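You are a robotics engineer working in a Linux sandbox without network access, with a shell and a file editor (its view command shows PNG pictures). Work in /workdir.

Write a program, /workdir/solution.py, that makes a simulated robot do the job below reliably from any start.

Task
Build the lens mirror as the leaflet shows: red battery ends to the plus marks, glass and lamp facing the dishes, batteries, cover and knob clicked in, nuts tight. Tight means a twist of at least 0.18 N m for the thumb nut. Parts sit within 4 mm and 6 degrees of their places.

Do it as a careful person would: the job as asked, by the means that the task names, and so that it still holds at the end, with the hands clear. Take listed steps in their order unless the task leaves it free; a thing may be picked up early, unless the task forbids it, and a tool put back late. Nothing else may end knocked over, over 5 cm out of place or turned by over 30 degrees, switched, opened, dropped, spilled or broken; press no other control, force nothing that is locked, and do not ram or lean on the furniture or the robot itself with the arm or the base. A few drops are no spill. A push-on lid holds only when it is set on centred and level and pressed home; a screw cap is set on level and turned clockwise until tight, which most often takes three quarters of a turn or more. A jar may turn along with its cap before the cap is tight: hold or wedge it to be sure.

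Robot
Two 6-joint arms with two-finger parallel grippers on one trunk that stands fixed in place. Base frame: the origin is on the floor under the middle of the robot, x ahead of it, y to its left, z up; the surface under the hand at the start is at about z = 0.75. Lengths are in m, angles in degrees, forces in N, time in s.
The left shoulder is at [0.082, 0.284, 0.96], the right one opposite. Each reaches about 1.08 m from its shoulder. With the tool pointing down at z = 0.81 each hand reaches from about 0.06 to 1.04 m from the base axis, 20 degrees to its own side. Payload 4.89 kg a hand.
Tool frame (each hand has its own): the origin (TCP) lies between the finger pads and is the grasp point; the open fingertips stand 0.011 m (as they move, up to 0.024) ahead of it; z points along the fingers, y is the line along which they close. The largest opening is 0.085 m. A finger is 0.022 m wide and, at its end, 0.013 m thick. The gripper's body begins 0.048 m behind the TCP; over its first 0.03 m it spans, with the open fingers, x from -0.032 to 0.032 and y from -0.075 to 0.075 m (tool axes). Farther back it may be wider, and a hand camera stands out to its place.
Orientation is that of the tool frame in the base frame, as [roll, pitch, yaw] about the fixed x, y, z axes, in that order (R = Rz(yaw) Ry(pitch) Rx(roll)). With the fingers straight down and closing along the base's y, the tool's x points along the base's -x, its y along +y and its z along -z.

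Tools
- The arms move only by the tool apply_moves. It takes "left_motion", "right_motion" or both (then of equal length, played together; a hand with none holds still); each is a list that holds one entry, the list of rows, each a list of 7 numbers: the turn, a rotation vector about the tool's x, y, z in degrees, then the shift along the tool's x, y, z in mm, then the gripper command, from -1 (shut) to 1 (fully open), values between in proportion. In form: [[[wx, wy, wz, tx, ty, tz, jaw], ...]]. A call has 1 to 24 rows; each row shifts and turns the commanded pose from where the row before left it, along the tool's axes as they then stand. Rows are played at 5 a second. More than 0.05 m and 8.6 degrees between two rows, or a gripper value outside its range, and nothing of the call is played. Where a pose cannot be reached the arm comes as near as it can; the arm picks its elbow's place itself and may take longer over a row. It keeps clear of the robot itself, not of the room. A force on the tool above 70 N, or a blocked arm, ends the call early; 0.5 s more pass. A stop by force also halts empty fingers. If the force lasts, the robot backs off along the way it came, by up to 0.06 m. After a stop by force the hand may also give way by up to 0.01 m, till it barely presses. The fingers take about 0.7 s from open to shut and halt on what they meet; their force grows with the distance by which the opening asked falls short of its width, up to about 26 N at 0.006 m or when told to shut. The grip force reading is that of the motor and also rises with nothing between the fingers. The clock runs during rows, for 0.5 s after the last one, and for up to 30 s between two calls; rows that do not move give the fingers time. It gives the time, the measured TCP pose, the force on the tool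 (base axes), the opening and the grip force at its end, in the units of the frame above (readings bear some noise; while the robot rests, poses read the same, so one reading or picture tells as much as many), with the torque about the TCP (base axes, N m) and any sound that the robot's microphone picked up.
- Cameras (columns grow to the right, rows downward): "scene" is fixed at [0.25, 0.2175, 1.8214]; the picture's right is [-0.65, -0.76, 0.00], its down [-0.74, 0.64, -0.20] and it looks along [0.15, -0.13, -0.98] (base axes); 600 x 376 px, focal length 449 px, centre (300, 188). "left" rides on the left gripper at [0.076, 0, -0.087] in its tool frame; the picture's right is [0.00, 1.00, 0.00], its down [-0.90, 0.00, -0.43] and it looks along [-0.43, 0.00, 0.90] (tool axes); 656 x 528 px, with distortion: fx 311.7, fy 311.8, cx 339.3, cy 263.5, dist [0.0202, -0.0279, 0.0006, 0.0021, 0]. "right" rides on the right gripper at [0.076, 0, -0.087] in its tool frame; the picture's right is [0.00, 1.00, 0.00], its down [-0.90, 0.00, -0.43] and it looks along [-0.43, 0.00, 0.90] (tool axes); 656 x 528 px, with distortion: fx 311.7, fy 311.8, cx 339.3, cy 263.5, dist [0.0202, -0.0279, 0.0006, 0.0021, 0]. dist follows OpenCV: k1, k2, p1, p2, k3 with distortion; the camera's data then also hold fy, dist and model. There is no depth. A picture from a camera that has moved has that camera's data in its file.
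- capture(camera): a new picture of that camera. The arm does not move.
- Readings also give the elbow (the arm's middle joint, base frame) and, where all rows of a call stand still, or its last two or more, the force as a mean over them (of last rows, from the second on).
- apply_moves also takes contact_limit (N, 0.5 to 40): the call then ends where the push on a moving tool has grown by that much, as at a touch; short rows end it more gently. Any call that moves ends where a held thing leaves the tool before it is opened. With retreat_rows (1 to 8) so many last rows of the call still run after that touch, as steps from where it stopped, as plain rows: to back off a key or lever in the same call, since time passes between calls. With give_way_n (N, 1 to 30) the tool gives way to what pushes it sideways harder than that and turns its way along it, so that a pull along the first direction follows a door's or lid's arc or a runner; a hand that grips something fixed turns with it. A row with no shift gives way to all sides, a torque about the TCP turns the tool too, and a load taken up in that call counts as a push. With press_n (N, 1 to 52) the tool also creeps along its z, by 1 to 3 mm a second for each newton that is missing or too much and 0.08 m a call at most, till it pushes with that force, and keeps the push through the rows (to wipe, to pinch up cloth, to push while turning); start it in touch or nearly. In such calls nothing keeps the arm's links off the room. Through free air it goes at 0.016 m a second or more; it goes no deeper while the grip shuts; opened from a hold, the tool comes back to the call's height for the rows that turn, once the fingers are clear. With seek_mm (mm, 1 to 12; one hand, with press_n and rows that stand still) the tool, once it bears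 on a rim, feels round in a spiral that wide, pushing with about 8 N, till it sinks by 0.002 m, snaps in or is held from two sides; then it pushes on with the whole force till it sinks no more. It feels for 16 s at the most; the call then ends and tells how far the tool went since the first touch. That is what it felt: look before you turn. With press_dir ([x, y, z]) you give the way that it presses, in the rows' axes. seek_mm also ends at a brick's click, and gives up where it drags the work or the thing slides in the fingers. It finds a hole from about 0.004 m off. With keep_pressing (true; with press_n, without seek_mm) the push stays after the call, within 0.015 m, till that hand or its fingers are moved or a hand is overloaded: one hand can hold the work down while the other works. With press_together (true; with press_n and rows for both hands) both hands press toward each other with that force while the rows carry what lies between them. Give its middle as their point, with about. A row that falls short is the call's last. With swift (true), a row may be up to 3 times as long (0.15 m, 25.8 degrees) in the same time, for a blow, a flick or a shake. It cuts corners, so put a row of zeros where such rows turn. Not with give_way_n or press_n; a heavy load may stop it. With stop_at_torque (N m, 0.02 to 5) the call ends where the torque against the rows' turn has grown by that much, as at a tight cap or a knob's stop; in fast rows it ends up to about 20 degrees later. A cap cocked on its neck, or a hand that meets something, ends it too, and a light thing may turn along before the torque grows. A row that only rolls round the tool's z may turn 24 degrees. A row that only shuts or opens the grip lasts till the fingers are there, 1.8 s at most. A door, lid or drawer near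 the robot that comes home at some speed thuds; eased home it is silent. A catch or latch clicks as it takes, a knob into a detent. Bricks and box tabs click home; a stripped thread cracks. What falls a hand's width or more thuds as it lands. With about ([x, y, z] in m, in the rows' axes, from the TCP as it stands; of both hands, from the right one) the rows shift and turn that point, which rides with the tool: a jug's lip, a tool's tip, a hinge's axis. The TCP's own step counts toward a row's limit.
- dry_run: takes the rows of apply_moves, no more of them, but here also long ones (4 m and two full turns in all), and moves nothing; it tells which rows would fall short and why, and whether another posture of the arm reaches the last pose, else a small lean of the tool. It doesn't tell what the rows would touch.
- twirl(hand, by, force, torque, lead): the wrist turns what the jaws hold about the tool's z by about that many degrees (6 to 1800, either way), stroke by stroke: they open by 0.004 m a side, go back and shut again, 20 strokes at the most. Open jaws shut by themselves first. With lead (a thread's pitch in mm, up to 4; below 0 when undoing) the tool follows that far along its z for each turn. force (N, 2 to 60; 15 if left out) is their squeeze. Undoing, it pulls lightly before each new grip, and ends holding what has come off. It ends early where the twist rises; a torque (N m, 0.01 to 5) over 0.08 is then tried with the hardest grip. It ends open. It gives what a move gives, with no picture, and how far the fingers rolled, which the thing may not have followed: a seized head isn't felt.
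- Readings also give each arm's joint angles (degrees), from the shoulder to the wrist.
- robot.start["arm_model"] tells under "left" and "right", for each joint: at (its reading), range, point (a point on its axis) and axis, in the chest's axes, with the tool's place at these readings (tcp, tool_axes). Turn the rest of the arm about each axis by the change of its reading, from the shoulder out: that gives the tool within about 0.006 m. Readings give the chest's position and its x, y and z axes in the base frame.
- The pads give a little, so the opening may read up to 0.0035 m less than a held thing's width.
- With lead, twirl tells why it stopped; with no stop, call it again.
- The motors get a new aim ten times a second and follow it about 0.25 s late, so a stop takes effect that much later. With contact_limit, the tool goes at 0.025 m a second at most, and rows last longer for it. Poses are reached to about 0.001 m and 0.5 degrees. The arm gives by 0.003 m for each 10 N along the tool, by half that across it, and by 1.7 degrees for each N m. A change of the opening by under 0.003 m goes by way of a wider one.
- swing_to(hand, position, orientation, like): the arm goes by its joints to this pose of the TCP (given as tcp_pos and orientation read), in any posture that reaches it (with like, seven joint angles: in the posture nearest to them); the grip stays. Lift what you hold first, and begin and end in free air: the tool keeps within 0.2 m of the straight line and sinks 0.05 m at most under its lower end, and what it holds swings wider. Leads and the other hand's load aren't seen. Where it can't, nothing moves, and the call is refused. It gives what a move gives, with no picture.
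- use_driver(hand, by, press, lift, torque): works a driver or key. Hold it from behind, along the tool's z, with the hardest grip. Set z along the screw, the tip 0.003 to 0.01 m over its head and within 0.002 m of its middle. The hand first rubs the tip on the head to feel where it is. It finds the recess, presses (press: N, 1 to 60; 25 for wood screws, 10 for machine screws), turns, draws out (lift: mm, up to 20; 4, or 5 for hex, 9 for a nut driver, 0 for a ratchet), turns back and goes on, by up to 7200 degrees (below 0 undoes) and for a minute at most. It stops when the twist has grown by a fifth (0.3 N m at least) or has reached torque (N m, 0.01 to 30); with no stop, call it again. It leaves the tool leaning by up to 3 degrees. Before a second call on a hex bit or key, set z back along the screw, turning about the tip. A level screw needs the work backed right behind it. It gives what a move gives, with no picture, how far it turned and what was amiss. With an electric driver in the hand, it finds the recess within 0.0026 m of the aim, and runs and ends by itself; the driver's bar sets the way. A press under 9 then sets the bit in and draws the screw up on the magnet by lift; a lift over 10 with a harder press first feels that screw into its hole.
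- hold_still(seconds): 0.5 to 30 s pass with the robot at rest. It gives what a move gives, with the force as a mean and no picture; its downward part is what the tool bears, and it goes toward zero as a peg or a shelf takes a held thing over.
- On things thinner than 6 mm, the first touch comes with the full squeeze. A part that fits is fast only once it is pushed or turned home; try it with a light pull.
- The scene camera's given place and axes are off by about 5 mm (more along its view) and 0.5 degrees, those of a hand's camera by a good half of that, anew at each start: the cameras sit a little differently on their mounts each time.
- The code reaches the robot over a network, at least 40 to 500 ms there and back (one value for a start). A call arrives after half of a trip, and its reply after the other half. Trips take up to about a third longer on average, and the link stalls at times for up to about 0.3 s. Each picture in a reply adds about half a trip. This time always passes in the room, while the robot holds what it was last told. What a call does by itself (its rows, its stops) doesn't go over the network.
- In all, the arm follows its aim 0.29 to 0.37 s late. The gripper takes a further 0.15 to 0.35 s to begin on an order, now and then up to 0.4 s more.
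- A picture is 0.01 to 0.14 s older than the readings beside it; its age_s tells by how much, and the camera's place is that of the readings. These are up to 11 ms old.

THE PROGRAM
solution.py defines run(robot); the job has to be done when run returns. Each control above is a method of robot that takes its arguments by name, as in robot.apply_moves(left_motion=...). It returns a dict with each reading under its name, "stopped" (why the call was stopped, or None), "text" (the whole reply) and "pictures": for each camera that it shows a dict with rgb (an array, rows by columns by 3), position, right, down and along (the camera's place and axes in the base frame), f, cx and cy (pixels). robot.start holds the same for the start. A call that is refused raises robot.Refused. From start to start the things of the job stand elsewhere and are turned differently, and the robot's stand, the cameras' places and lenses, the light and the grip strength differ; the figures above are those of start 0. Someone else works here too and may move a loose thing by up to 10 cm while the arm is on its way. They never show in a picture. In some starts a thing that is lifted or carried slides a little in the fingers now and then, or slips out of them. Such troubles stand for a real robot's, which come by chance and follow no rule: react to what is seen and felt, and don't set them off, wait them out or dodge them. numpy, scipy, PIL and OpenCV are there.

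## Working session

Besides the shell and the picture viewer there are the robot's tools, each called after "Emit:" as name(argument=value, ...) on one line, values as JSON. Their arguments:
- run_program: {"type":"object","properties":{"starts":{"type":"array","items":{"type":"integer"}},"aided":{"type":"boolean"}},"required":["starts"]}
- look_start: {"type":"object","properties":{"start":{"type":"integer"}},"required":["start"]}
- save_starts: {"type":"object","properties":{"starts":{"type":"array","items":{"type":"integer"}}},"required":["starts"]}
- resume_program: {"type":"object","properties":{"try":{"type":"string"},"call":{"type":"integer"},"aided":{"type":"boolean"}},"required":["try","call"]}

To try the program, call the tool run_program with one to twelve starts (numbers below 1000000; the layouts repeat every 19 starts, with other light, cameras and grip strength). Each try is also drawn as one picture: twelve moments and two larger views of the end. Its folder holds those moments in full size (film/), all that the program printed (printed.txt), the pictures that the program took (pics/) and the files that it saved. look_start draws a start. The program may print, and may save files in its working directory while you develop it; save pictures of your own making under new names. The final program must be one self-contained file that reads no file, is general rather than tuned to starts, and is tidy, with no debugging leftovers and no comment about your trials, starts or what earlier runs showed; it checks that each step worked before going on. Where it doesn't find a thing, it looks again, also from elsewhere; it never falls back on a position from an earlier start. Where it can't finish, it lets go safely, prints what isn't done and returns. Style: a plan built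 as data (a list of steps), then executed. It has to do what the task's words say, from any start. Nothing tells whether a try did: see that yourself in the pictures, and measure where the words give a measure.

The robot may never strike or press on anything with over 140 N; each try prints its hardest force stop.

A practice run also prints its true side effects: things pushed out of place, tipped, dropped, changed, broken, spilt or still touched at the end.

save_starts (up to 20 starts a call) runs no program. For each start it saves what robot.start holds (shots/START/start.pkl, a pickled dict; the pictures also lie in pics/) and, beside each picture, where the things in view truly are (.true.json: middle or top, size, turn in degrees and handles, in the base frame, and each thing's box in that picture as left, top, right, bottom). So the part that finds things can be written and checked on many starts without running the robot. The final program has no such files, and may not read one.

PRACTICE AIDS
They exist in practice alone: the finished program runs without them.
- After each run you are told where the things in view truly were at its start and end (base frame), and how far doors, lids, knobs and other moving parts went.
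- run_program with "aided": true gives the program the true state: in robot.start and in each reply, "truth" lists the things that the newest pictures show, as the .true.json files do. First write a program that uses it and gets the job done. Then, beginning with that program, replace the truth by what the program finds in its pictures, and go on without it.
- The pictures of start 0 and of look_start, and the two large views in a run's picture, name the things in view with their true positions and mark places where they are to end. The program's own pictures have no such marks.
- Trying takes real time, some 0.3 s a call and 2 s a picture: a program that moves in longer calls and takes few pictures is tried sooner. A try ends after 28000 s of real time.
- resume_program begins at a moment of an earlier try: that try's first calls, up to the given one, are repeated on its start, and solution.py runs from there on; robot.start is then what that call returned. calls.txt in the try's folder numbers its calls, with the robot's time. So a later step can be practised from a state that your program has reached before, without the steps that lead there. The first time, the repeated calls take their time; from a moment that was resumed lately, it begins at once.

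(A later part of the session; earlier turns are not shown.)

```bash
cd /workdir; cat src/b1_parts.py src/d_search.py
```

```text
# ---------------------------------------------------------------------------------------------------------------
# The kit. Sizes are in mm; each part's frame lies as the foot's does once the part is built in: x points from
# the dishes to the batteries, z up, and the foot's origin is the middle of its top.
# ---------------------------------------------------------------------------------------------------------------

ALONG_X = turn('y', 90)
ALONG_Y = turn('x', -90)
HALF_TURN = turn('z', 180)
EITHER_WAY = (np.eye(4), HALF_TURN)
SPINS = tuple(turn('z', angle) for angle in range(0, 360, 15))
BOARD_TOP, TABLE_TOP = -27.5 * MM, -33.5 * MM


@dataclass
class Grip:
    """A way to hold a part from above, closing along its y (or its x), with the fingertips at the height `tips`.

    The hand may slide across the line of closing, lean about it (degrees) and stay a little higher.
    """
    width: float
    tips: float
    along_x: bool = False
    middle: float = 0.0
    slides: tuple = (0,)
    leans: tuple = (0, 12, -12, 24, -24, 36, -36, 48, -48)
    lifts: tuple = (0, 1.5, 3)
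    builds: bool = True


@dataclass(eq=False)
class Kind:
    """A kind of part, as the cameras and the fingers meet it.

    body: its solids, each with the tone (see View.tone) in which it stands out, or None if it does not.
    marks: closed lines on it, each with the tone that is stronger inside of it.
    grips: the ways to hold it. Those that do not build only serve to lay it somewhere else.
    twins: the turns about z that leave it the same.
    rolls: whether it is round about x.
    lookalikes: the turns about z by which it may be mistaken at first sight.
    tell: a tone, and points of which one has it; they help to tell the part from its lookalikes.
    racks: the places in which it stands on the board, if it does not lie about.
    righted: for a part that has fallen over, its proper kind, and the pose in that one's frame in which it is let go.
    details: marks that show only from close by.
    """
    name: str
    body: list
    marks: list = field(default_factory=list)
    grips: list = field(default_factory=list)
    twins: tuple = (np.eye(4),)
    rolls: bool = False
    lookalikes: tuple = (np.eye(4),)
    tell: tuple = ()
    racks: tuple = ()
    righted: tuple = ()
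    details: tuple = ()

    @property
    def proper(self):
        """The kind that it is when it has not fallen over."""
        return self.righted[0] if self.righted else self

    def solids(self, pose):
        return [solid.moved(pose) for solid, _ in self.body]

    def corners(self, pose=np.eye(4)):
        return carry(pose, np.vstack([solid.corners for solid, _ in self.body]))

    def skin(self):
        return np.vstack([solid.skin(6 * MM) for solid, _ in self.body])

    def upright(self, pose):
        """The same pose, with the z axis of a part that rolls turned as far up as it goes."""
        return pose @ turn('x', np.degrees(np.arctan2(-pose[2, 1], pose[2, 2]))) if self.rolls else pose


def place(x, y, z, yaw=0):
    return shift(x * MM, y * MM, z * MM) @ turn('z', yaw)


def dish(colour):
    return Kind(f'{colour} dish', [(prism(circle(18.7), -7.6, 7.4), colour)], [(loop(circle(16.6), 7.4), 'dark')],
                [Grip(38, -0.5)], SPINS)


FOOT_SOLIDS = [prism(rectangle(-69, 8, -92, 92, 14), -27.5, 0), box(62, 69, -60, 60, -27.5, 0),
               prism(rectangle(-69, 69, 37, 92, 14), -27.5, 0), prism(rectangle(-69, 69, -92, -37, 14), -27.5, 0),
               box(8, 62, -37, 37, -27.5, -12)]
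FOOT = Kind('foot', [(prism(rectangle(-69, 69, -92, 92, 14), -27.5, 0), None)],
            [(loop(circle(23.4, -42, 48), 0), 'blue'), (loop(circle(23.4, -42, -48), 0), 'teal'),
             (loop(rectangle(-14.3, 6.3, 62.7, 81.3), 0), 'dark'),
             (loop(rectangle(-14.3, 6.3, -81.3, -62.7), 0), 'dark'),
             (loop(rectangle(7.9, 62, -37.1, 37.1), 0), 'dark')])
BATTERY = Kind('battery', [(prism(circle(6.8, sides=32), -24, 24, ALONG_X), 'warm')],
               [(loop(circle(6.85, sides=32), 11.7, ALONG_X), 'any')],
               [Grip(14, -3.5, slides=(0, 6, -6, 12, -12), lifts=(0, 1.5)),
                Grip(14, -3.5, slides=(18, -18, 24, -24), lifts=(0, 1.5), builds=False),
                Grip(50, -3.5, along_x=True, slides=(0, 6, -6), builds=False)],
               rolls=True, lookalikes=EITHER_WAY, tell=('red', (18, 0, 0)))
COVER = Kind('cover', [(box(-30, 30, -40, 40, 2.3, 4), 'grey'), (box(-15, 15, -5.5, 5.5, 4, 15.2), None),
                       (box(-26, 26, -36, 36, 0, 2.3), None)],
             [(loop(rectangle(-14.7, 14.7, -5.3, 5.3), 15.2), 'light')],
             [Grip(12, 6.5), Grip(30, 6.5, along_x=True)], EITHER_WAY)
KNOB = Kind('knob', [(prism(circle(10.9), -7.2, 6.4), 'warm')], [], [Grip(22, -3.5)], SPINS)
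BLUE_DISH, GREEN_DISH = dish('blue'), dish('green')
POST = Kind('post', [(prism(rectangle(-10, 10, -9, 9, 1.8), 0, 161.5), 'teal'),
                     (prism(circle(3, 0, 4, 12), 161.5, 187), 'any')],
            [(loop(rectangle(-4.5, 4.5, -161.5, -85), -9, ALONG_Y), 'dark')],
            [Grip(20, 125, along_x=True, leans=(0, 12, -12))],
            lookalikes=EITHER_WAY, racks=(place(95, 185, -23.5), place(95, 255, -23.5)))
MIRROR = Kind('mirror', [(bevelled((59.4, 4.2), (55.7, 6.1), ALONG_X), 'any'),
                         *((box(-4.3, 3.5, 59.4 * side, 70.2 * side, -10.2, 10.2), 'any') for side in (1, -1))],
              [(loop(circle(54, sides=72), -6.1, ALONG_X), 'any')],
              [Grip(12, 21, along_x=True, leans=(0, 12, -12))],
              lookalikes=EITHER_WAY, racks=(place(95, -212, 35.7),))
BAR = Kind('lamp bar', [(prism(rectangle(-13, 13, -88, 88, 6), -6.8, 6.7), 'teal'),
                        (box(-16.8, -13, -57.2, 57.2, -5, 4.4), 'light')],
           [(loop(circle(4.3, 0, y), 6.7), 'dark') for y in (-76, 76)],
           [Grip(30, -4.5, along_x=True, middle=-2, slides=(0, 15, -15, 30, -30), lifts=(0, 1.5, 3, 4.5, 6)),
            Grip(30, -3, along_x=True, middle=-2, slides=(45, -45, 60, -60), builds=False)],
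           lookalikes=EITHER_WAY, tell=('warm', (-15, 0, 2)))
NUT = Kind('nut', [(prism(circle(12.8), -3, 6.4), 'dark'), (prism(circle(8, sides=16), -7, -3), None)],
           [(loop(circle(3.2), 6.4), 'dark')], [Grip(25.5, -3.5)], SPINS, details=((loop(circle(12.6), 6.4), 'any'),))

# Parts that have slipped from the fingers and fallen over. The hand leans far to take them, and far the other way
# to set them down. A nut that lies on its head is turned only so far that it topples on to its collar.
X_UP = turn('y', -90)
FALLEN_POST = Kind('post', [(prism(rectangle(-9.5, 9.5, -9.5, 9.5, 1.8), -80.7, 80.7, ALONG_X), 'teal'),
                            (prism(circle(7, sides=8), 80.7, 106.2, ALONG_X), None)], [],
                   [Grip(19, -8, slides=(10, -5, 25), leans=(48, 36, 60)),
                    Grip(19, -11, slides=(60,), leans=(90, 78, 66)),
                    Grip(19, -7, slides=(0, 20, -20, 40, -40), builds=False)],
                   lookalikes=EITHER_WAY, tell=('dark', (95, 4, 0), (95, -4, 0), (95, 0, 4), (95, 0, -4)),
                   righted=(POST, place(0, 0, 80.7) @ X_UP))
NUT_ON_RIM = Kind('nut', [(prism(circle(12.8), -3, 6.4, ALONG_X), 'dark'),
                          (prism(circle(8, sides=16), -7, -3, ALONG_X), 'dark')], [],
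                  [Grip(25.5, -11, slides=(10.5,), leans=(50, 56)), Grip(25.5, -6, slides=(2,), builds=False)],
                  rolls=True, lookalikes=(np.eye(4), place(3.4, 0, 0, 180)), righted=(NUT, X_UP))
NUT_ON_HEAD = Kind('nut', [NUT.body[0], (prism(circle(8, sides=16), 6.4, 10.4), None)], [],
                   [Grip(25.5, -1.5, slides=(-2,), leans=(-48, -44)), Grip(25.5, -1, builds=False)], SPINS,
                   righted=(NUT, place(0, 0, 15.5) @ turn('y', 108)))

BOARD = box(-118, 138, -308, 308, -33.5, -27.5)
TABLE = box(-1000, 1000, -1500, 1500, -100, -33.5)
LEAFLET_AT_NEAREST = box(0, 20, -400, 400, 0, 310, place(200, 0, -33.5) @ turn('y', 26))
KNOB_SHAFT = prism(circle(3, -42, 0, 12), 0, 10)
BOARD_FITTINGS = [prism(rectangle(77, 113, 164, 276, 4), -27.5, -2),
                  prism(rectangle(82, 108, -260, -164, 4), -27.5, -9.5),
                  *(box(x - 3, x + 3, y - 11, y + 11, -27.5, -17) for x in (-89, -53) for y in (187, 231, 275))]


def ground(points):
    """The height of the foot, the board or the table under the points."""
    solids = FOOT_SOLIDS + [BOARD]
    over = [((points[..., :2] > solid.low[:2]) & (points[..., :2] < solid.high[:2])).all(-1) for solid in solids]
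    return np.select(over, [solid.high[2] for solid in solids], TABLE_TOP)


# ---------------------------------------------------------------------------------------------------------------
# Searching the pictures
# ---------------------------------------------------------------------------------------------------------------

CELL = 2 * MM
GRID = np.stack(np.meshgrid(np.arange(-0.22, 0.34, CELL), np.arange(-0.54, 0.56, CELL), indexing='ij'), -1)
GOOD_SHARE = 0.5


def overhead(views, blockers, height):
    """The views merged into one picture of the grid from above, at the given heights; gaps are filled from beside."""
    points = np.dstack([GRID, np.broadcast_to(height, GRID.shape[:2])])
    total, weights = np.zeros(points.shape), np.zeros(points.shape[:2])
    for view in views:
        pixels = view.project(points).astype(np.float32)
        seen = view.frames(points) * cv2.remap(view.mask(blockers), pixels, None, cv2.INTER_NEAREST)
        weight = seen * (view.eye[2] - height) ** 4 / ((points - view.eye) ** 2).sum(-1) ** 3
        total += weight[..., None] * cv2.remap(view.pixels, pixels, None, cv2.INTER_LINEAR) / view.white
        weights += weight
    nearest = ndimage.distance_transform_edt(weights == 0, return_distances=False, return_indices=True)
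    return (total / (weights[..., None] + 1e-12))[tuple(nearest)].astype(np.float32)


def likely_places(tones, shape, yaws, count):
    """The places where a shape (a picture in grid cells, about its middle) stands out on all its four sides."""
    middle = (len(shape) - 1) / 2
    rim = shape - cv2.erode(shape, np.ones((9, 9)))
    around = cv2.dilate(shape, np.ones((9, 9))) - cv2.dilate(shape, np.ones((3, 3)))
    rows, columns = (np.indices(shape.shape) - middle) / np.ptp(np.argwhere(shape), axis=0)[:, None, None]
    sides = rows > abs(columns), -rows > abs(columns), columns > abs(rows), -columns > abs(rows)
    kernels = [(rim * side / (rim * side).sum() - around * side / (around * side).sum()) for side in sides]
    responses = []
    for yaw in yaws:
        spin = cv2.getRotationMatrix2D((middle, middle), yaw, 1)
        contrasts = [cv2.filter2D(tones, -1, cv2.warpAffine(kernel, spin, shape.shape)) for kernel in kernels]
        responses.append(np.mean(np.tanh(np.array(contrasts) / 0.3) + 0.2 * np.tanh(contrasts), 0))
    best, turns = np.max(responses, 0), np.argmax(responses, 0)
    peaks = np.argwhere((best == ndimage.maximum_filter(best, 11)) & (best > 0.3))
    return [shift(*GRID[row, column]) @ turn('z', yaws[turns[row, column]])
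            for row, column in sorted(peaks, key=lambda peak: -best[tuple(peak)])[:count]]


def footprint(corners):
    """The outline of some corners, seen from above, as a picture in grid cells."""
    half = int(np.linalg.norm(corners[:, :2], axis=1).max() / CELL) + 7
    shape = np.zeros((2 * half + 1, 2 * half + 1), np.float32)
    return cv2.fillConvexPoly(shape, cv2.convexHull(np.round(corners[:, 1::-1] / CELL + half).astype(np.int32)), 1.0)


def find_foot(views):
    """The pose of the foot in the view that shows it best, from its blue and its green ring; None if none does."""
    ring = footprint(loop(circle(23), 0))
    ring -= cv2.erode(ring, np.ones((5, 5)))
    fits = []
    for view in views:
        picture = overhead([view], [], 0.0)
        blues, greens = (likely_places(3 * View.tone(picture, tone), ring, [0], 24) for tone in ('blue', 'teal'))
        for blue, green in itertools.product(blues, greens):
            if abs(distance(blue, green) - 96 * MM) < 10 * MM:
                across = (blue - green)[:3, 3]
                rings = at((blue + green)[:3, 3] / 2, turned(np.arctan2(-across[0], across[1]) * UP))
                fits.append(fit(FOOT, rings @ place(42, 0, 0), [view], [], (10, 10, 3, 0, 0, 5), (6, 4, 3, 2)))
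    best = max(fits, key=lambda found: found.score, default=None)
    return best.pose if best and best.share > 0.7 and best.matched.sum() > 100 else None


def best_views(kind, pose, views, blockers, count=5):
    """The views that show most of a part, and show it largest."""
    points = carry(pose, kind.skin[::max(1, len(kind.skin) // 30)])
    merits = [view.sees(points, blockers).mean() / np.linalg.norm(view.eye - points.mean(0)) for view in views]
    return [views[index] for index in np.argsort(merits)[::-1][:count] if merits[index] > 0.3 * max(merits)]


def tone_at(point, tone, views, blockers):
    """The mean tone of a point in the views that see it."""
    tones = [View.tone(view.colours(view.project(point[None, None])), tone)[0, 0]
             for view in views if view.sees(point[None], blockers, 0.0)[0]]
    return float(np.mean(tones)) if tones else 0.0


def best_fit(kind, guesses, views, blockers, doubt):
    """Fits a part that is roughly at one of some poses, or at one that looks like it."""
    views = best_views(kind, guesses[0], views, blockers)
    if not views:
        return None
    roughs = [fit(kind, guess, views, blockers, doubt, (8, 5, 4, 3)) for guess in guesses]
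    roughs = sorted(roughs, key=lambda found: -found.share)[:1 + len(roughs) // 5]
    if roughs[0].share < 0.4 * GOOD_SHARE:
        return None
    fits = [fit(kind, kind.upright(rough.pose @ way), views, blockers, doubt, (4, 2.5, 1.5))
            for rough in roughs for way in kind.lookalikes]

    def merit(found):
        points = [carry(found.pose, np.array(point) * MM) for point in kind.tell[1:]]
        sunk = kind.corners(found.pose)[:, 2].min() < TABLE_TOP - 8 * MM
        return found.share - sunk + max((tone_at(point, kind.tell[0], views, blockers) for point in points), default=0)

    return max(fits, key=merit)


def ways_to_lie(kind, spot):
    """The poses in which a part may lie at a spot: level, or tipped over the edge of the board or the foot."""
    points = carry(spot, kind.skin)
    heights = ground(points)
    tips = [np.eye(4)]
    if np.ptp(heights):
        downhill = unit(((heights.mean() - heights) @ (points - points.mean(0))) * (1, 1, 0))
        slope = np.arctan2(np.ptp(heights), np.ptp(points @ downhill))
        tips += [turned(np.cross(UP, downhill) * min(slope * gain, 0.7)) for gain in (1.3, 2.5)]
    poses = [at(spot[:3, 3], tip @ spot) for tip in tips]
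    return [raised(pose, np.percentile(heights - carry(pose, kind.skin)[:, 2], 97)) for pose in poses]


def rests(kind, pose, solids):
    """Whether a part at this pose lies on the ground or on one of some solids, and not in the air or in the table."""
    points = carry(pose, kind.skin)
    heights = points[:, 2] - ground(points)
    touches = heights.min() < 5 * MM or len(clearances(points, np.zeros(len(points)), solids, 3 * MM))
    return touches and np.percentile(heights, 20) > -6 * MM


def likely_spots(kind, views, blockers, count):
    """The places on the ground where something has the shape and the tone of a kind of part."""
    solid, tone = kind.body[0]
    height = (solid.low[2] + solid.high[2]) / 2 - kind.corners()[:, 2].min()
    picture, shape = overhead(views, blockers, ground(GRID) + height), footprint(solid.corners)
    yaws = [0] if kind.twins is SPINS else range(0, 180, 6)
    return likely_places(View.tone(picture, tone), shape, yaws, count)


def likely_rods(kind, views, blockers):
    """For each long thing of a part's tone, lying or leaning, the poses that the part might have there.

    Such a thing is made of the points in space that have the tone in the views that see them. Only its ends may show.
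    """
    solid, tone = kind.body[0]
    heights = np.arange(TABLE_TOP + CELL, 0.17, 3 * CELL)
    points = np.stack(np.meshgrid(GRID[::3, 0, 0], GRID[0, ::3, 1], heights, indexing='ij'), -1)
    votes = np.zeros(points.shape[:3])
    for view in views:
        verdicts = np.where(View.tone(view.pixels / view.white, tone) > 0.3, 1, -1.5) * view.mask(blockers)
        inside = view.frames(points)
        votes[inside] += verdicts[tuple(np.round(view.project(points[inside])).astype(int).T[::-1])]
    labels, _ = ndimage.label(votes >= 2, np.ones((3, 3, 3)))
    length, lengthwise = (solid.high - solid.low).max(), np.eye(4) if kind.righted else turn('z', 90)
    blobs = [points[labels == label] for label in np.flatnonzero(np.bincount(labels.ravel()) > 10)[1:]]
    stumps = [blob for blob in blobs if np.linalg.norm(np.ptp(blob, axis=0)) < 0.6 * length]
    joined = [np.r_[a, b] for a, b in itertools.combinations(stumps, 2)
              if 0.6 * length < np.linalg.norm(a.mean(0) - b.mean(0)) < length]
    for rod in [blob for blob in blobs if len(blob) > 60] + joined[:4]:
        along = np.linalg.svd(rod - rod.mean(0), full_matrices=False)[2][0]
        across = unit(np.cross(UP + 1e-3, along))
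        ends = np.percentile((rod - rod.mean(0)) @ along, [1, 99])
        if 0.6 * length < np.ptp(ends) < 1.5 * length:
            frame = with_axes(rod.mean(0), [along, across, np.cross(along, across)])
            yield [frame @ shift(middle) @ turn('x', roll) @ lengthwise
                   for middle in (ends.mean(), ends[0] + length / 2, ends[1] - length / 2)
                   for roll in ((0, 30, -30) if kind.righted else (0, 30, -30, 60, -60, 90))]


def edge_layers(views, blockers, step, top):
    """For each cell of the space over the table (by z, x and y): how the edges run on which the views show it.

    That is a matrix M, flattened, such that t M t is 1 for a direction t along the edges and -1 for one across them.
    """
    low, high = np.r_[TABLE_TOP, GRID[0, 0]], np.r_[top, GRID[-1, -1]]
    points = np.stack(np.meshgrid(*map(np.arange, low, high, [step] * 3), indexing='ij'), -1)[..., [1, 2, 0]]
    total, weights = np.zeros((*points.shape[:3], 9), np.float32), np.ones((*points.shape[:3], 1), np.float32)
    for view in views:
        picture, mask = cv2.GaussianBlur(np.log(view.pixels / view.white + 0.1), (0, 0), 1), view.mask(blockers)
        doubled = ((np.gradient(picture, axis=1) + 1j * np.gradient(picture, axis=0)) ** 2).sum(-1)
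        doubled = ndimage.gaussian_filter(mask * doubled / (np.abs(doubled) + 4e-4), 2.5)
        inside = view.frames(points)
        pixels = tuple(np.round(view.project(points[inside])).astype(int).T[::-1])
        axes = view.pose[:3, 0] - 1j * view.pose[:3, 1]
        total[inside] -= np.outer(doubled[pixels], np.outer(axes, axes)).real
        weights[inside] += mask[pixels][:, None]
    return total / weights


def likely_discs(views, blockers):
    """For the places where an upright ring of the mirror's size runs along edges, the poses that it might have."""
    step, radius, reach = 5 * MM, 57, 12
    layers = np.pad(edge_layers(views, blockers, step, 0.14), ((0, 0), (reach, reach), (reach, reach), (0, 0)))
    rings = [place(0, 0, under + 6 + radius * np.sin(np.radians(tilt)), yaw) @ turn('x', tilt)
             for tilt in (70, 80, 90) for under in (-33, -28, -12, 0) for yaw in range(0, 360, 10)]
    rows, columns = np.array(layers.shape[1:3]) - 2 * reach
    best, choice = np.zeros((rows, columns)), np.zeros((rows, columns), int)
    for index, ring in enumerate(rings):
        rim = loop(circle(radius, sides=32), 0, ring) - TABLE_TOP * UP
        cells, ways = np.round(rim / step).astype(int) + (reach, reach, 0), unit(np.gradient(rim, axis=0))
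        score = sum(layers[z, x:x + rows, y:y + columns] @ np.outer(way, way).ravel().astype(np.float32)
                    for (x, y, z), way in zip(cells, ways))
        choice[score > best], best = index, np.maximum(best, score)
    peaks = map(tuple, np.argwhere(best == ndimage.maximum_filter(best, 5)))
    stances = [turn('z', roll) @ turn('x', -90) @ turn('z', 90) for roll in (0, 20, -20, 40, -40)]
    for peak in sorted(peaks, key=lambda peak: -best[peak])[:6]:
        ring = shift(*GRID[0, 0] + step * np.array(peak)) @ rings[choice[peak]]
        yield [raised(ring @ place(0, 0, back) @ stance, up * MM)
               for stance in stances for back in (0, 6, -6) for up in (0, -5)]


def likely_poses(kind, views, blockers, count):
    """For each place at which a part of a kind may be, the poses that it might have there."""
    if kind in (BAR, FALLEN_POST):
        yield from likely_rods(kind, views, blockers)
    if kind is MIRROR:
        yield from likely_discs(views, blockers)
    if not kind.proper.racks:
        yield from (ways_to_lie(kind, spot) for spot in likely_spots(kind, views, blockers, count + 8))


def find_parts(kind, views, blockers, count, places):
    """The fits that may be parts of a kind, of which `count` are sought: in some places, or wherever they lie."""
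    solids, fits = blockers + FOOT_SOLIDS, []
    in_places = (best_fit(kind, [pose], views, solids, (4, 4, 3, 3, 3, 3)) for pose in places)
    anywhere = (best_fit(kind, poses, views, solids, (5, 5, 4, 15, 15, 8))
                for poses in likely_poses(kind, views, blockers, count))
    for found in itertools.chain(in_places, (found for found in anywhere if found and rests(kind, found.pose, solids))):
        if found and found.share > GOOD_SHARE and np.count_nonzero(found.matched > 10) > 1:
            fits.append(found)
        if kind is MIRROR and any(found.share > 0.62 for found in fits):
            break
    return fits


def print_points(views):
    """Points in space of the fine print and other details that two of the views have in common."""
    features = []
    for view in views:
        grey = cv2.cvtColor(view.pixels, cv2.COLOR_RGB2GRAY)
        marks, looks = cv2.SIFT_create(1200).detectAndCompute(grey, view.mask([]))
        if len(marks) > 10:
            features.append((view.eye, view.rays([mark.pt for mark in marks]), looks))
    points = [np.zeros((0, 3))]
    for (eye, rays, looks), (other_eye, other_rays, other_looks) in itertools.combinations(features, 2):
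        pairs = [(best.queryIdx, best.trainIdx) for best, second in cv2.BFMatcher().knnMatch(looks, other_looks, 2)
                 if best.distance < 0.85 * second.distance]
        first, second = np.array(pairs, int).reshape(-1, 2).T
        normals = np.cross(rays[first], other_rays[second])
        sines = np.linalg.norm(normals, axis=1) + 1e-9
        lengths = (np.cross(other_eye - eye, other_rays[second]) * normals).sum(1) / sines ** 2
        meet = (np.abs(normals @ (other_eye - eye)) / sines < 2 * MM) & (sines > 0.15) & (lengths > 0.05)
        points.append((eye + lengths[:, None] * rays[first])[meet])
    return np.vstack(points)


def find_leaflet(views):
    """The leaflet that stands behind the board, leaning back, as a solid; None if it is not to be made out."""
    points = print_points(views)
    points = points[(points[:, 0] > 0.15) & (points[:, 2] > TABLE_TOP + 15 * MM) & (points[:, 2] < 0.28)]
    points = np.unique(np.round(points / (2 * MM)), axis=0) * 2 * MM
    frames = [turn('z', yaw) @ turn('y', lean) for yaw in range(-40, 41) for lean in range(18, 35, 2)]
    depths = np.array([frame[:3, 0] for frame in frames]) @ points.T
    bins = np.arange(0, 0.8, 2 * MM)
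    votes = ndimage.uniform_filter1d(np.array([np.histogram(row, bins)[0] for row in depths], float), 3) * 3
    if votes.max() < 15:
        return None
    best, depth = np.unravel_index(votes.argmax(), votes.shape)
    frame = frames[best] @ shift(bins[depth] + MM)
    local = carry(inverse(frame), points) / MM
    left, right = np.percentile(local[np.abs(local[:, 0]) < 4, 1], [2, 98])
    unseen = max(420 - (right - left), 30)
    low, high = ((z - frame[2, 3]) / frame[2, 2] / MM for z in (TABLE_TOP, 0.245))
    return box(-4, 15, left - unseen, right + unseen, low, high, frame)
```

```bash
cd /workdir; cat src/c_vision.py; cat src/a_geometry.py
```

```text
# ---------------------------------------------------------------------------------------------------------------
# Pictures, and fitting a part's model to the edges in them
# ---------------------------------------------------------------------------------------------------------------

# What each tone makes of a colour's shares of red, green and blue, and of its brightness.
TONES = {'warm': (1, 0, -1, 0), 'red': (1, -1, 0, 0), 'teal': (-1, 1, 0, 0), 'green': (-0.5, 1, -0.5, 0),
         'blue': (-0.5, -0.5, 1, 0), 'grey': (-2, 0, 2, -0.4), 'dark': (0, 0, 0, -1.5), 'light': (0, 0, 0, 1.5)}


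def camera_pose(picture):
    return with_axes(picture['position'], [picture['right'], picture['down'], picture['along']])


class View:
    """A picture of a hand camera that sits at `mount` on the tool, taken with the fingers a gap apart."""

    def __init__(self, picture, mount, gap):
        self.given, self.mount, self.gap = camera_pose(picture), mount, gap
        self.focal = np.array([picture['f'], picture.get('fy', picture['f'])], float)
        self.centre = np.array([picture['cx'], picture['cy']], float)
        self.distortion = np.array(picture.get('dist', np.zeros(5)), float)
        self.pixels = np.ascontiguousarray(picture['rgb'], np.uint8)
        sample = self.pixels[::4, ::4].reshape(-1, 3).astype(float)
        brightness = sample.sum(1)
        self.white = np.median(sample[brightness >= np.percentile(brightness, 55)], 0).astype(np.float32) + 1
        self.place(np.eye(4), np.eye(4))

    def place(self, frame, error):
        """Applies a calibration: `frame` takes the arm's base to the foot, `error` corrects the camera's mount."""
        self.pose = frame @ self.given @ error
        self.eye = self.pose[:3, 3]
        self.tool = frame @ self.given @ inverse(self.mount)
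        self.fingers = [solid.moved(self.tool) for solid in finger_solids(self.gap)]
        return self

    def plane(self, points):
        """The points on the undistorted picture plane."""
        local = (points - self.eye) @ self.pose[:3, :3]
        return local[..., :2] / np.maximum(local[..., 2:], 1e-3)

    def project(self, points):
        x, y = np.moveaxis(np.clip(self.plane(points), -1.3, 1.3), -1, 0)
        k1, k2, p1, p2, k3 = self.distortion
        square = x * x + y * y
        gain = 1 + square * (k1 + square * (k2 + square * k3))
        bent = np.stack([x * gain + 2 * p1 * x * y + p2 * (square + 2 * x * x),
                         y * gain + p1 * (square + 2 * y * y) + 2 * p2 * x * y], -1)
        return bent * self.focal + self.centre

    def rays(self, pixels):
        matrix = np.array([[self.focal[0], 0, self.centre[0]], [0, self.focal[1], self.centre[1]], [0, 0, 1]])
        flat = cv2.undistortPoints(np.asarray(pixels, float).reshape(-1, 1, 2), matrix, self.distortion)[:, 0]
        return unit(np.c_[flat, np.ones(len(flat))] @ self.pose[:3, :3].T)

    def frames(self, points):
        """Which points lie well inside the picture, away from the corners where the lens model is poor."""
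        pixels = self.project(points)
        inside = ((pixels > 5) & (pixels < np.array(self.pixels.shape[1::-1]) - 6)).all(-1)
        return inside & (np.linalg.norm(self.plane(points), axis=-1) < 0.95)

    def sees(self, points, blockers, margin=1.5 * MM):
        seen = self.frames(points)
        if seen.any():
            low, high = np.minimum(points.min(0), self.eye) - margin, np.maximum(points.max(0), self.eye) + margin
            for solid in itertools.chain(self.fingers, blockers):
                if (solid.low < high).all() and (solid.high > low).all():
                    ends = points + unit(self.eye - points) * 4 * margin
                    seen &= ~solid.hides(self.eye, ends, margin)
        return seen

    def mask(self, blockers):
        """1 for the pixels that neither the fingers nor the blockers cover."""
        mask = np.ones(self.pixels.shape[:2], np.uint8)
        for solid in itertools.chain(self.fingers, blockers):
            cv2.fillConvexPoly(mask, cv2.convexHull(np.round(self.project(solid.corners)).astype(np.int32)), 0)
        return cv2.erode(mask, np.ones((3, 3), np.uint8))

    def colours(self, pixels):
        """Colours at sub-pixel places (rows by columns by 2), as shares of the picture's bright background."""
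        x0, y0 = np.maximum(np.floor(pixels.min((0, 1))).astype(int) - 3, 0)
        x1, y1 = np.ceil(pixels.max((0, 1))).astype(int) + 4
        patch = self.pixels[y0:y1, x0:x1].astype(np.float32) / self.white
        grid = (pixels - (x0, y0)).astype(np.float32)
        return np.maximum(cv2.remap(patch, grid, None, cv2.INTER_CUBIC, borderMode=cv2.BORDER_REPLICATE), 0.0)

    @staticmethod
    def tone(colours, name):
        """How strongly colours have a tone: about 0 on the table and 1 on a part of that tone."""
        red, green, blue = np.moveaxis(colours, -1, 0)
        total = red + green + blue + 0.15
        on_red, on_green, on_blue, on_light = TONES[name]
        return (on_red * red + on_green * green + on_blue * blue) * 3 / total + on_light * np.log(total / 3)


def model_lines(kind, pose, view):
    """The closed lines of a part in a view, in the part's frame: (points, tone, the solid that they outline)."""
    for solid, tone in kind.body:
        if tone:
            flat = view.plane(carry(pose, solid.corners)).astype(np.float32)
            yield solid.corners[cv2.convexHull(flat, returnPoints=False).ravel()], tone, solid
    for points, tone in itertools.chain(kind.marks, kind.details if distance(view.pose, pose) < 0.15 else ()):
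        yield points, tone, None


def line_samples(points, pose, view):
    """Points along a closed line, evenly spread in the view, with the line's outward normals there."""
    closed = np.r_[points, points[:1]]
    pixels = view.project(carry(pose, closed))
    length = np.r_[0, np.cumsum(np.linalg.norm(np.diff(pixels, axis=0), axis=1))]
    stops = np.linspace(0, length[-1], int(np.clip(length[-1] / 2.5, 8, 140)), endpoint=False) + 0.4
    samples, ahead = (np.stack([np.interp(where, length, column) for column in closed.T], 1)
                      for where in (stops, stops + 0.2))
    tangent = unit(view.project(carry(pose, ahead)) - view.project(carry(pose, samples)))
    winding = np.sign((pixels[:-1, 0] * pixels[1:, 1] - pixels[1:, 0] * pixels[:-1, 1]).sum())
    return samples, winding * np.c_[tangent[:, 1], -tangent[:, 0]]


def edge_offsets(view, pixels, normals, tone, reach):
    """How far along each normal the picture's edge lies, within a reach in pixels; NaN where there is none."""
    steps = np.arange(-reach - 2.5, reach + 2.6, 0.5)
    colours = view.colours(pixels[:, None] + steps[:, None] * normals[:, None])
    if tone == 'any':
        strength = 1.5 * np.linalg.norm(ndimage.gaussian_filter1d(np.log(colours + 0.1), 1.5, 1, order=1), axis=-1)
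    else:
        strength = -ndimage.gaussian_filter1d(View.tone(colours, tone), 1.5, 1, order=1)
    peaks = (strength[:, 5:-5] >= strength[:, 4:-6]) & (strength[:, 5:-5] >= strength[:, 6:-4])
    merit = np.sqrt(np.maximum(strength[:, 5:-5], 0)) * peaks * np.exp(-0.5 * (steps[5:-5] / (1.2 * reach)) ** 2)
    best, rows = merit.argmax(1) + 5, np.arange(len(pixels))
    found = (merit.max(1) > 0) & (strength[rows, best] > 0.022)
    window = colours[rows[:, None], best[:, None] + np.arange(-4, 5)]
    step = window[:, -1] - window[:, 0]
    slope = np.maximum((np.diff(window, axis=1) * step[:, None]).sum(-1), 0) ** 2 + 1e-12
    fine = (slope * np.arange(-3.5, 4)).sum(1) / slope.sum(1) * 0.5
    return np.where(found, steps[best] + fine, np.nan)


def match_edges(kind, pose, view, blockers, reach):
    """The visible points of a part's lines (in its frame), their normals and the edges' pixels (NaN if none)."""
    eye = carry(inverse(pose), view.eye)
    matches = [(np.zeros((0, 3)), np.zeros((0, 2)), np.zeros((0, 2)))]
    if not view.frames(kind.corners(pose)).any():
        return matches[0]
    for points, tone, outlined in model_lines(kind, pose, view):
        samples, normals = line_samples(points, pose, view)
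        seen = view.sees(carry(pose, samples), blockers)
        for solid, _ in kind.body:
            if solid is not outlined:
                seen &= ~solid.hides(eye, samples + unit(eye - samples) * 0.5 * MM, -0.05 * MM)
        if seen.any():
            samples, normals = samples[seen], normals[seen]
            pixels = view.project(carry(pose, samples))
            offsets = edge_offsets(view, pixels, normals, tone, reach)
            matches.append((samples, normals, pixels + offsets[:, None] * normals))
    return tuple(np.vstack(column) for column in zip(*matches))


@dataclass
class Fit:
    """A fitted pose, with the number of model points in view and of those that lie on an edge, for each view."""
    pose: np.ndarray
    seen: np.ndarray
    matched: np.ndarray

    @property
    def share(self):
        return self.matched.sum() / max(self.seen.sum(), 25)

    @property
    def score(self):
        return 2 * self.matched.sum() - self.seen.sum()


def likeliest(fits):
    """The first of some fits, unless another leaves clearly less of the part's lines unexplained."""
    first, best = fits[0], max(fits, key=lambda found: found.score)
    return best if best.score > first.score + 10 and 1 - best.share < 0.8 * (1 - first.share) else first


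def fit(kind, pose, views, blockers, doubt, reaches=(6, 3, 2, 1.5), pivot=None):
    """Moves a pose until the part's lines lie on the views' edges.

    doubt: how far the pose may be off along (mm) and about (degrees) the axes of the pivot, else of the part.
    """
    scale = np.r_[np.array(doubt[:3]) * MM, np.radians(doubt[3:])] + 1e-9
    pivot = pose if pivot is None else pivot
    local = inverse(pivot) @ pose

    def changed(change):
        return pivot @ at(change[:3], turned(change[3:])) @ local

    def misses(change, matches):
        moved = changed(change)
        return np.concatenate([((view.project(carry(moved, samples)) - edges) * normals).sum(1)
                               for view, (samples, normals, edges) in zip(views, matches)])

    change = np.zeros(6)
    for reach in reaches:
        matches = [match_edges(kind, changed(change), view, blockers, reach) for view in views]
        base = misses(change, matches)
        found = np.isfinite(base)
        slopes = np.stack([misses(change + nudge, matches) - base for nudge in 1e-5 * np.eye(6)], 1)
        base, slopes = base[found], slopes[found] / 1e-5 * scale
        step = np.zeros(6)
        for softness in np.geomspace(reach, max(0.5, reach / 4), 5):
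            weighted = slopes.T * 0.5 / (1 + ((base + slopes @ step) / softness) ** 2) ** 2
            step = np.linalg.solve(weighted @ slopes + np.eye(6), -weighted @ base - change / scale)
        change = change + step * scale
    counts = np.array([len(samples) for samples, _, _ in matches])
    close = np.split(np.abs(misses(change, matches)) < 0.9, np.cumsum(counts)[:-1])
    pose = kind.upright(changed(change)) if pivot is pose else changed(change)
    return Fit(pose, counts, np.array([part.sum() for part in close]))


def calibrate(frame, views, blockers):
    """Fits an arm's frame and the error of its camera's mount to the foot in that camera's views."""
    doubt = np.r_[0.02, 0.02, 0.02, 0.2, [4 * MM] * 3, [0.01] * 3]

    def unpack(values):
        return at(values[:3], turned(values[3] * UP)) @ frame, at(values[4:7], turned(values[7:]))

    def misses(values, matches):
        moved, error = unpack(values)
        rows = []
        for view, (samples, normals, edges) in zip(views, matches):
            back = view.pose @ inverse(moved @ view.given @ error)
            rows.append(((view.project(carry(back, samples)) - edges) * normals).sum(1))
        return np.r_[np.nan_to_num(np.concatenate(rows)), 0.5 * values / doubt]

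    values = np.zeros(len(doubt))
    for reach in (14, 9, 5, 3, 2, 1.5):
        matches = [match_edges(FOOT, np.eye(4), view.place(*unpack(values)), blockers, reach) for view in views]
        values = least_squares(misses, values, args=(matches,), loss='cauchy', f_scale=max(0.35, reach / 5),
                               x_scale=doubt, max_nfev=12).x
    return unpack(values)


"""Builds the lens mirror of the leaflet with a two-armed robot.

The hand cameras are calibrated on the mirror's foot, every part is found by fitting its model to the edges in
several pictures, and the steps of PLAN are then carried out and checked one after the other.
"""
import contextlib
import copy
import functools
import heapq
import itertools
from dataclasses import dataclass, field
from typing import Callable

import cv2
import numpy as np
from scipy import ndimage
from scipy.optimize import least_squares
from scipy.spatial.transform import Rotation

MM = 0.001
UP = np.array([0.0, 0.0, 1.0])


# ---------------------------------------------------------------------------------------------------------------
# Poses (4 x 4 matrices) and convex solids
# ---------------------------------------------------------------------------------------------------------------

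def shift(x=0.0, y=0.0, z=0.0):
    pose = np.eye(4)
    pose[:3, 3] = x, y, z
    return pose


def turned(vector):
    """The turn by a rotation vector, in radians."""
    pose = np.eye(4)
    pose[:3, :3] = cv2.Rodrigues(np.asarray(vector, float))[0]
    return pose


def turn(axis, degrees):
    return turned(np.radians(degrees) * np.eye(3)['xyz'.index(axis)])


def turn_vector(pose):
    return Rotation.from_matrix(pose[:3, :3]).as_rotvec()


def at(position, pose):
    """The orientation of a pose, put at another position."""
    pose = pose.copy()
    pose[:3, 3] = position
    return pose


def with_axes(position, axes):
    """The pose at a position whose x, y and z axes are, as nearly as can be, the given ones."""
    return at(position, turned(Rotation.from_matrix(np.transpose(axes)).as_rotvec()))


def inverse(pose):
    return at(-pose[:3, :3].T @ pose[:3, 3], at(0.0, pose).T)


def carry(pose, points):
    return points @ pose[:3, :3].T + pose[:3, 3]


def unit(vectors):
    return vectors / (np.linalg.norm(vectors, axis=-1, keepdims=True) + 1e-12)


def angle_between(a, b):
    return float(np.degrees(np.arccos(np.clip(unit(a) @ unit(b), -1.0, 1.0))))


def distance(a, b):
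    return float(np.linalg.norm(a[:3, 3] - b[:3, 3]))


def heading(pose):
    """The direction of a pose's x axis seen from above, in degrees."""
    return float(np.degrees(np.arctan2(pose[1, 0] - pose[0, 1], pose[0, 0] + pose[1, 1])))


def apart(a, b):
    """The angle between two poses, in degrees."""
    return float(np.degrees(np.linalg.norm(turn_vector(inverse(a) @ b))))


def raised(pose, height):
    return shift(z=height) @ pose


def sweep(start, goal, shares, spin=None, bend=0.0):
    """Poses on the way from start to goal, turning by `spin` degrees about the vertical and bulging by a vector."""
    spin = heading(goal @ inverse(start)) if spin is None else spin
    rest = turn_vector(inverse(start) @ turn('z', -spin) @ goal)
    return [at(start[:3, 3] + share * ((goal - start)[:3, 3] + 4 * (1 - share) * bend),
               turn('z', share * spin) @ start @ turned(share * rest)) for share in shares]


def circle(radius, x=0.0, y=0.0, sides=40):
    angles = np.linspace(0.0, 2 * np.pi, sides, endpoint=False)
    return np.c_[x + radius * np.cos(angles), y + radius * np.sin(angles)]


def rectangle(x0, x1, y0, y1, radius=0.0):
    corners = np.array([(x1 - radius, y1 - radius), (x0 + radius, y1 - radius),
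                        (x0 + radius, y0 + radius), (x1 - radius, y0 + radius)], float)
    if not radius:
        return corners
    arcs = np.radians(90 * np.arange(4)[:, None] + np.linspace(0, 90, 4))
    return (corners[:, None] + radius * np.stack([np.cos(arcs), np.sin(arcs)], -1)).reshape(-1, 2)


def loop(outline, z, frame=np.eye(4)):
    """An outline in mm at the height z of a frame, as points in m."""
    return carry(frame, np.c_[outline, np.full(len(outline), z)] * MM)


class Solid:
    """A convex body: its corners, and its faces as rows of outward normal and offset."""

    def __init__(self, corners, faces):
        self.corners, self.faces = corners, faces
        self.low, self.high = corners.min(0), corners.max(0)

    def moved(self, pose):
        normals = self.faces[:, :3] @ pose[:3, :3].T
        return Solid(carry(pose, self.corners), np.c_[normals, self.faces[:, 3] + normals @ pose[:3, 3]])

    def clearance(self, points):
        """How far the points are outside, at least."""
        return (points @ self.faces[:, :3].T - self.faces[:, 3]).max(-1)

    def hides(self, eye, points, margin=0.0):
        """Which of the points the body, grown by a margin, hides from the eye."""
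        outside = self.faces[:, :3] @ eye - self.faces[:, 3] - margin
        rate = (points - eye) @ self.faces[:, :3].T
        crossing = -outside / np.where(np.abs(rate) < 1e-12, 1e-12, rate)
        enter = np.where(rate < 0, crossing, 0.0).max(1)
        leave = np.where(rate >= 0, crossing, 1.0).min(1)
        return enter < np.minimum(leave, 1.0)

    def skin(self, spacing):
        """Points on the surface, about that far apart."""
        low, high = np.split(self.corners, 2)
        rim = np.r_[0, np.cumsum(np.linalg.norm(np.roll(low, -1, 0) - low, axis=1))]
        stops = np.linspace(0, rim[-1], int(np.ceil(rim[-1] / spacing)), endpoint=False)
        ring = np.stack([np.interp(stops, rim, np.r_[column, column[0]]) for column in low.T], 1)
        ring = np.r_[ring, low] if len(low) == 4 else ring
        rise, middle = high[0] - low[0], low.mean(0)
        walls = [ring + share * rise for share in np.linspace(0, 1, int(np.ceil(np.linalg.norm(rise) / spacing)) + 1)]
        shares = np.arange(0, 1, spacing / np.linalg.norm(ring - middle, axis=1).max())[1:]
        lid = np.vstack([middle] + [middle + share * (ring[::2] - middle) for share in shares])
        return np.vstack(walls + [lid, lid + rise])


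def prism(outline, z0, z1, frame=np.eye(4)):
    """A convex outline in mm, drawn out from z0 to z1 along the z axis of a frame."""
    sides = np.roll(outline, -1, 0) - outline
    normals = unit(np.c_[sides[:, 1], -sides[:, 0]])
    walls = np.c_[normals, np.zeros(len(outline)), (normals * outline).sum(1) * MM]
    faces = np.r_[walls, [[0, 0, 1, z1 * MM], [0, 0, -1, -z0 * MM]]]
    return Solid(np.r_[loop(outline, z0), loop(outline, z1)], faces).moved(frame)


def box(x0, x1, y0, y1, z0, z1, frame=np.eye(4)):
    return prism(rectangle(x0, x1, *sorted((y0, y1))), z0, z1, frame)


def bevelled(rim, face, frame):
    """A disc round the z axis of a frame. Its rim and its faces are each given as radius and half thickness, in mm."""
    corners = [loop(circle(radius, sides=72), side * half) for side in (-1, 1) for radius, half in (rim, face)]
    return Solid(np.vstack(corners), prism(circle(rim[0]), -face[1], face[1]).faces).moved(frame)


def clearances(points, radii, solids, limit):
    """How far a set of balls keeps from each solid that it comes nearer to than a limit."""
    lows, highs = points - (radii[:, None] + limit), points + (radii[:, None] + limit)
    low, high = lows.min(0), highs.max(0)
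    found = []
    for solid in solids:
        if (solid.low < high).all() and (solid.high > low).all():
            near = ((highs > solid.low) & (lows < solid.high)).all(1)
            found.append((solid.clearance(points[near]) - radii[near]).min(initial=limit))
    return np.array([gap for gap in found if gap < limit])
```

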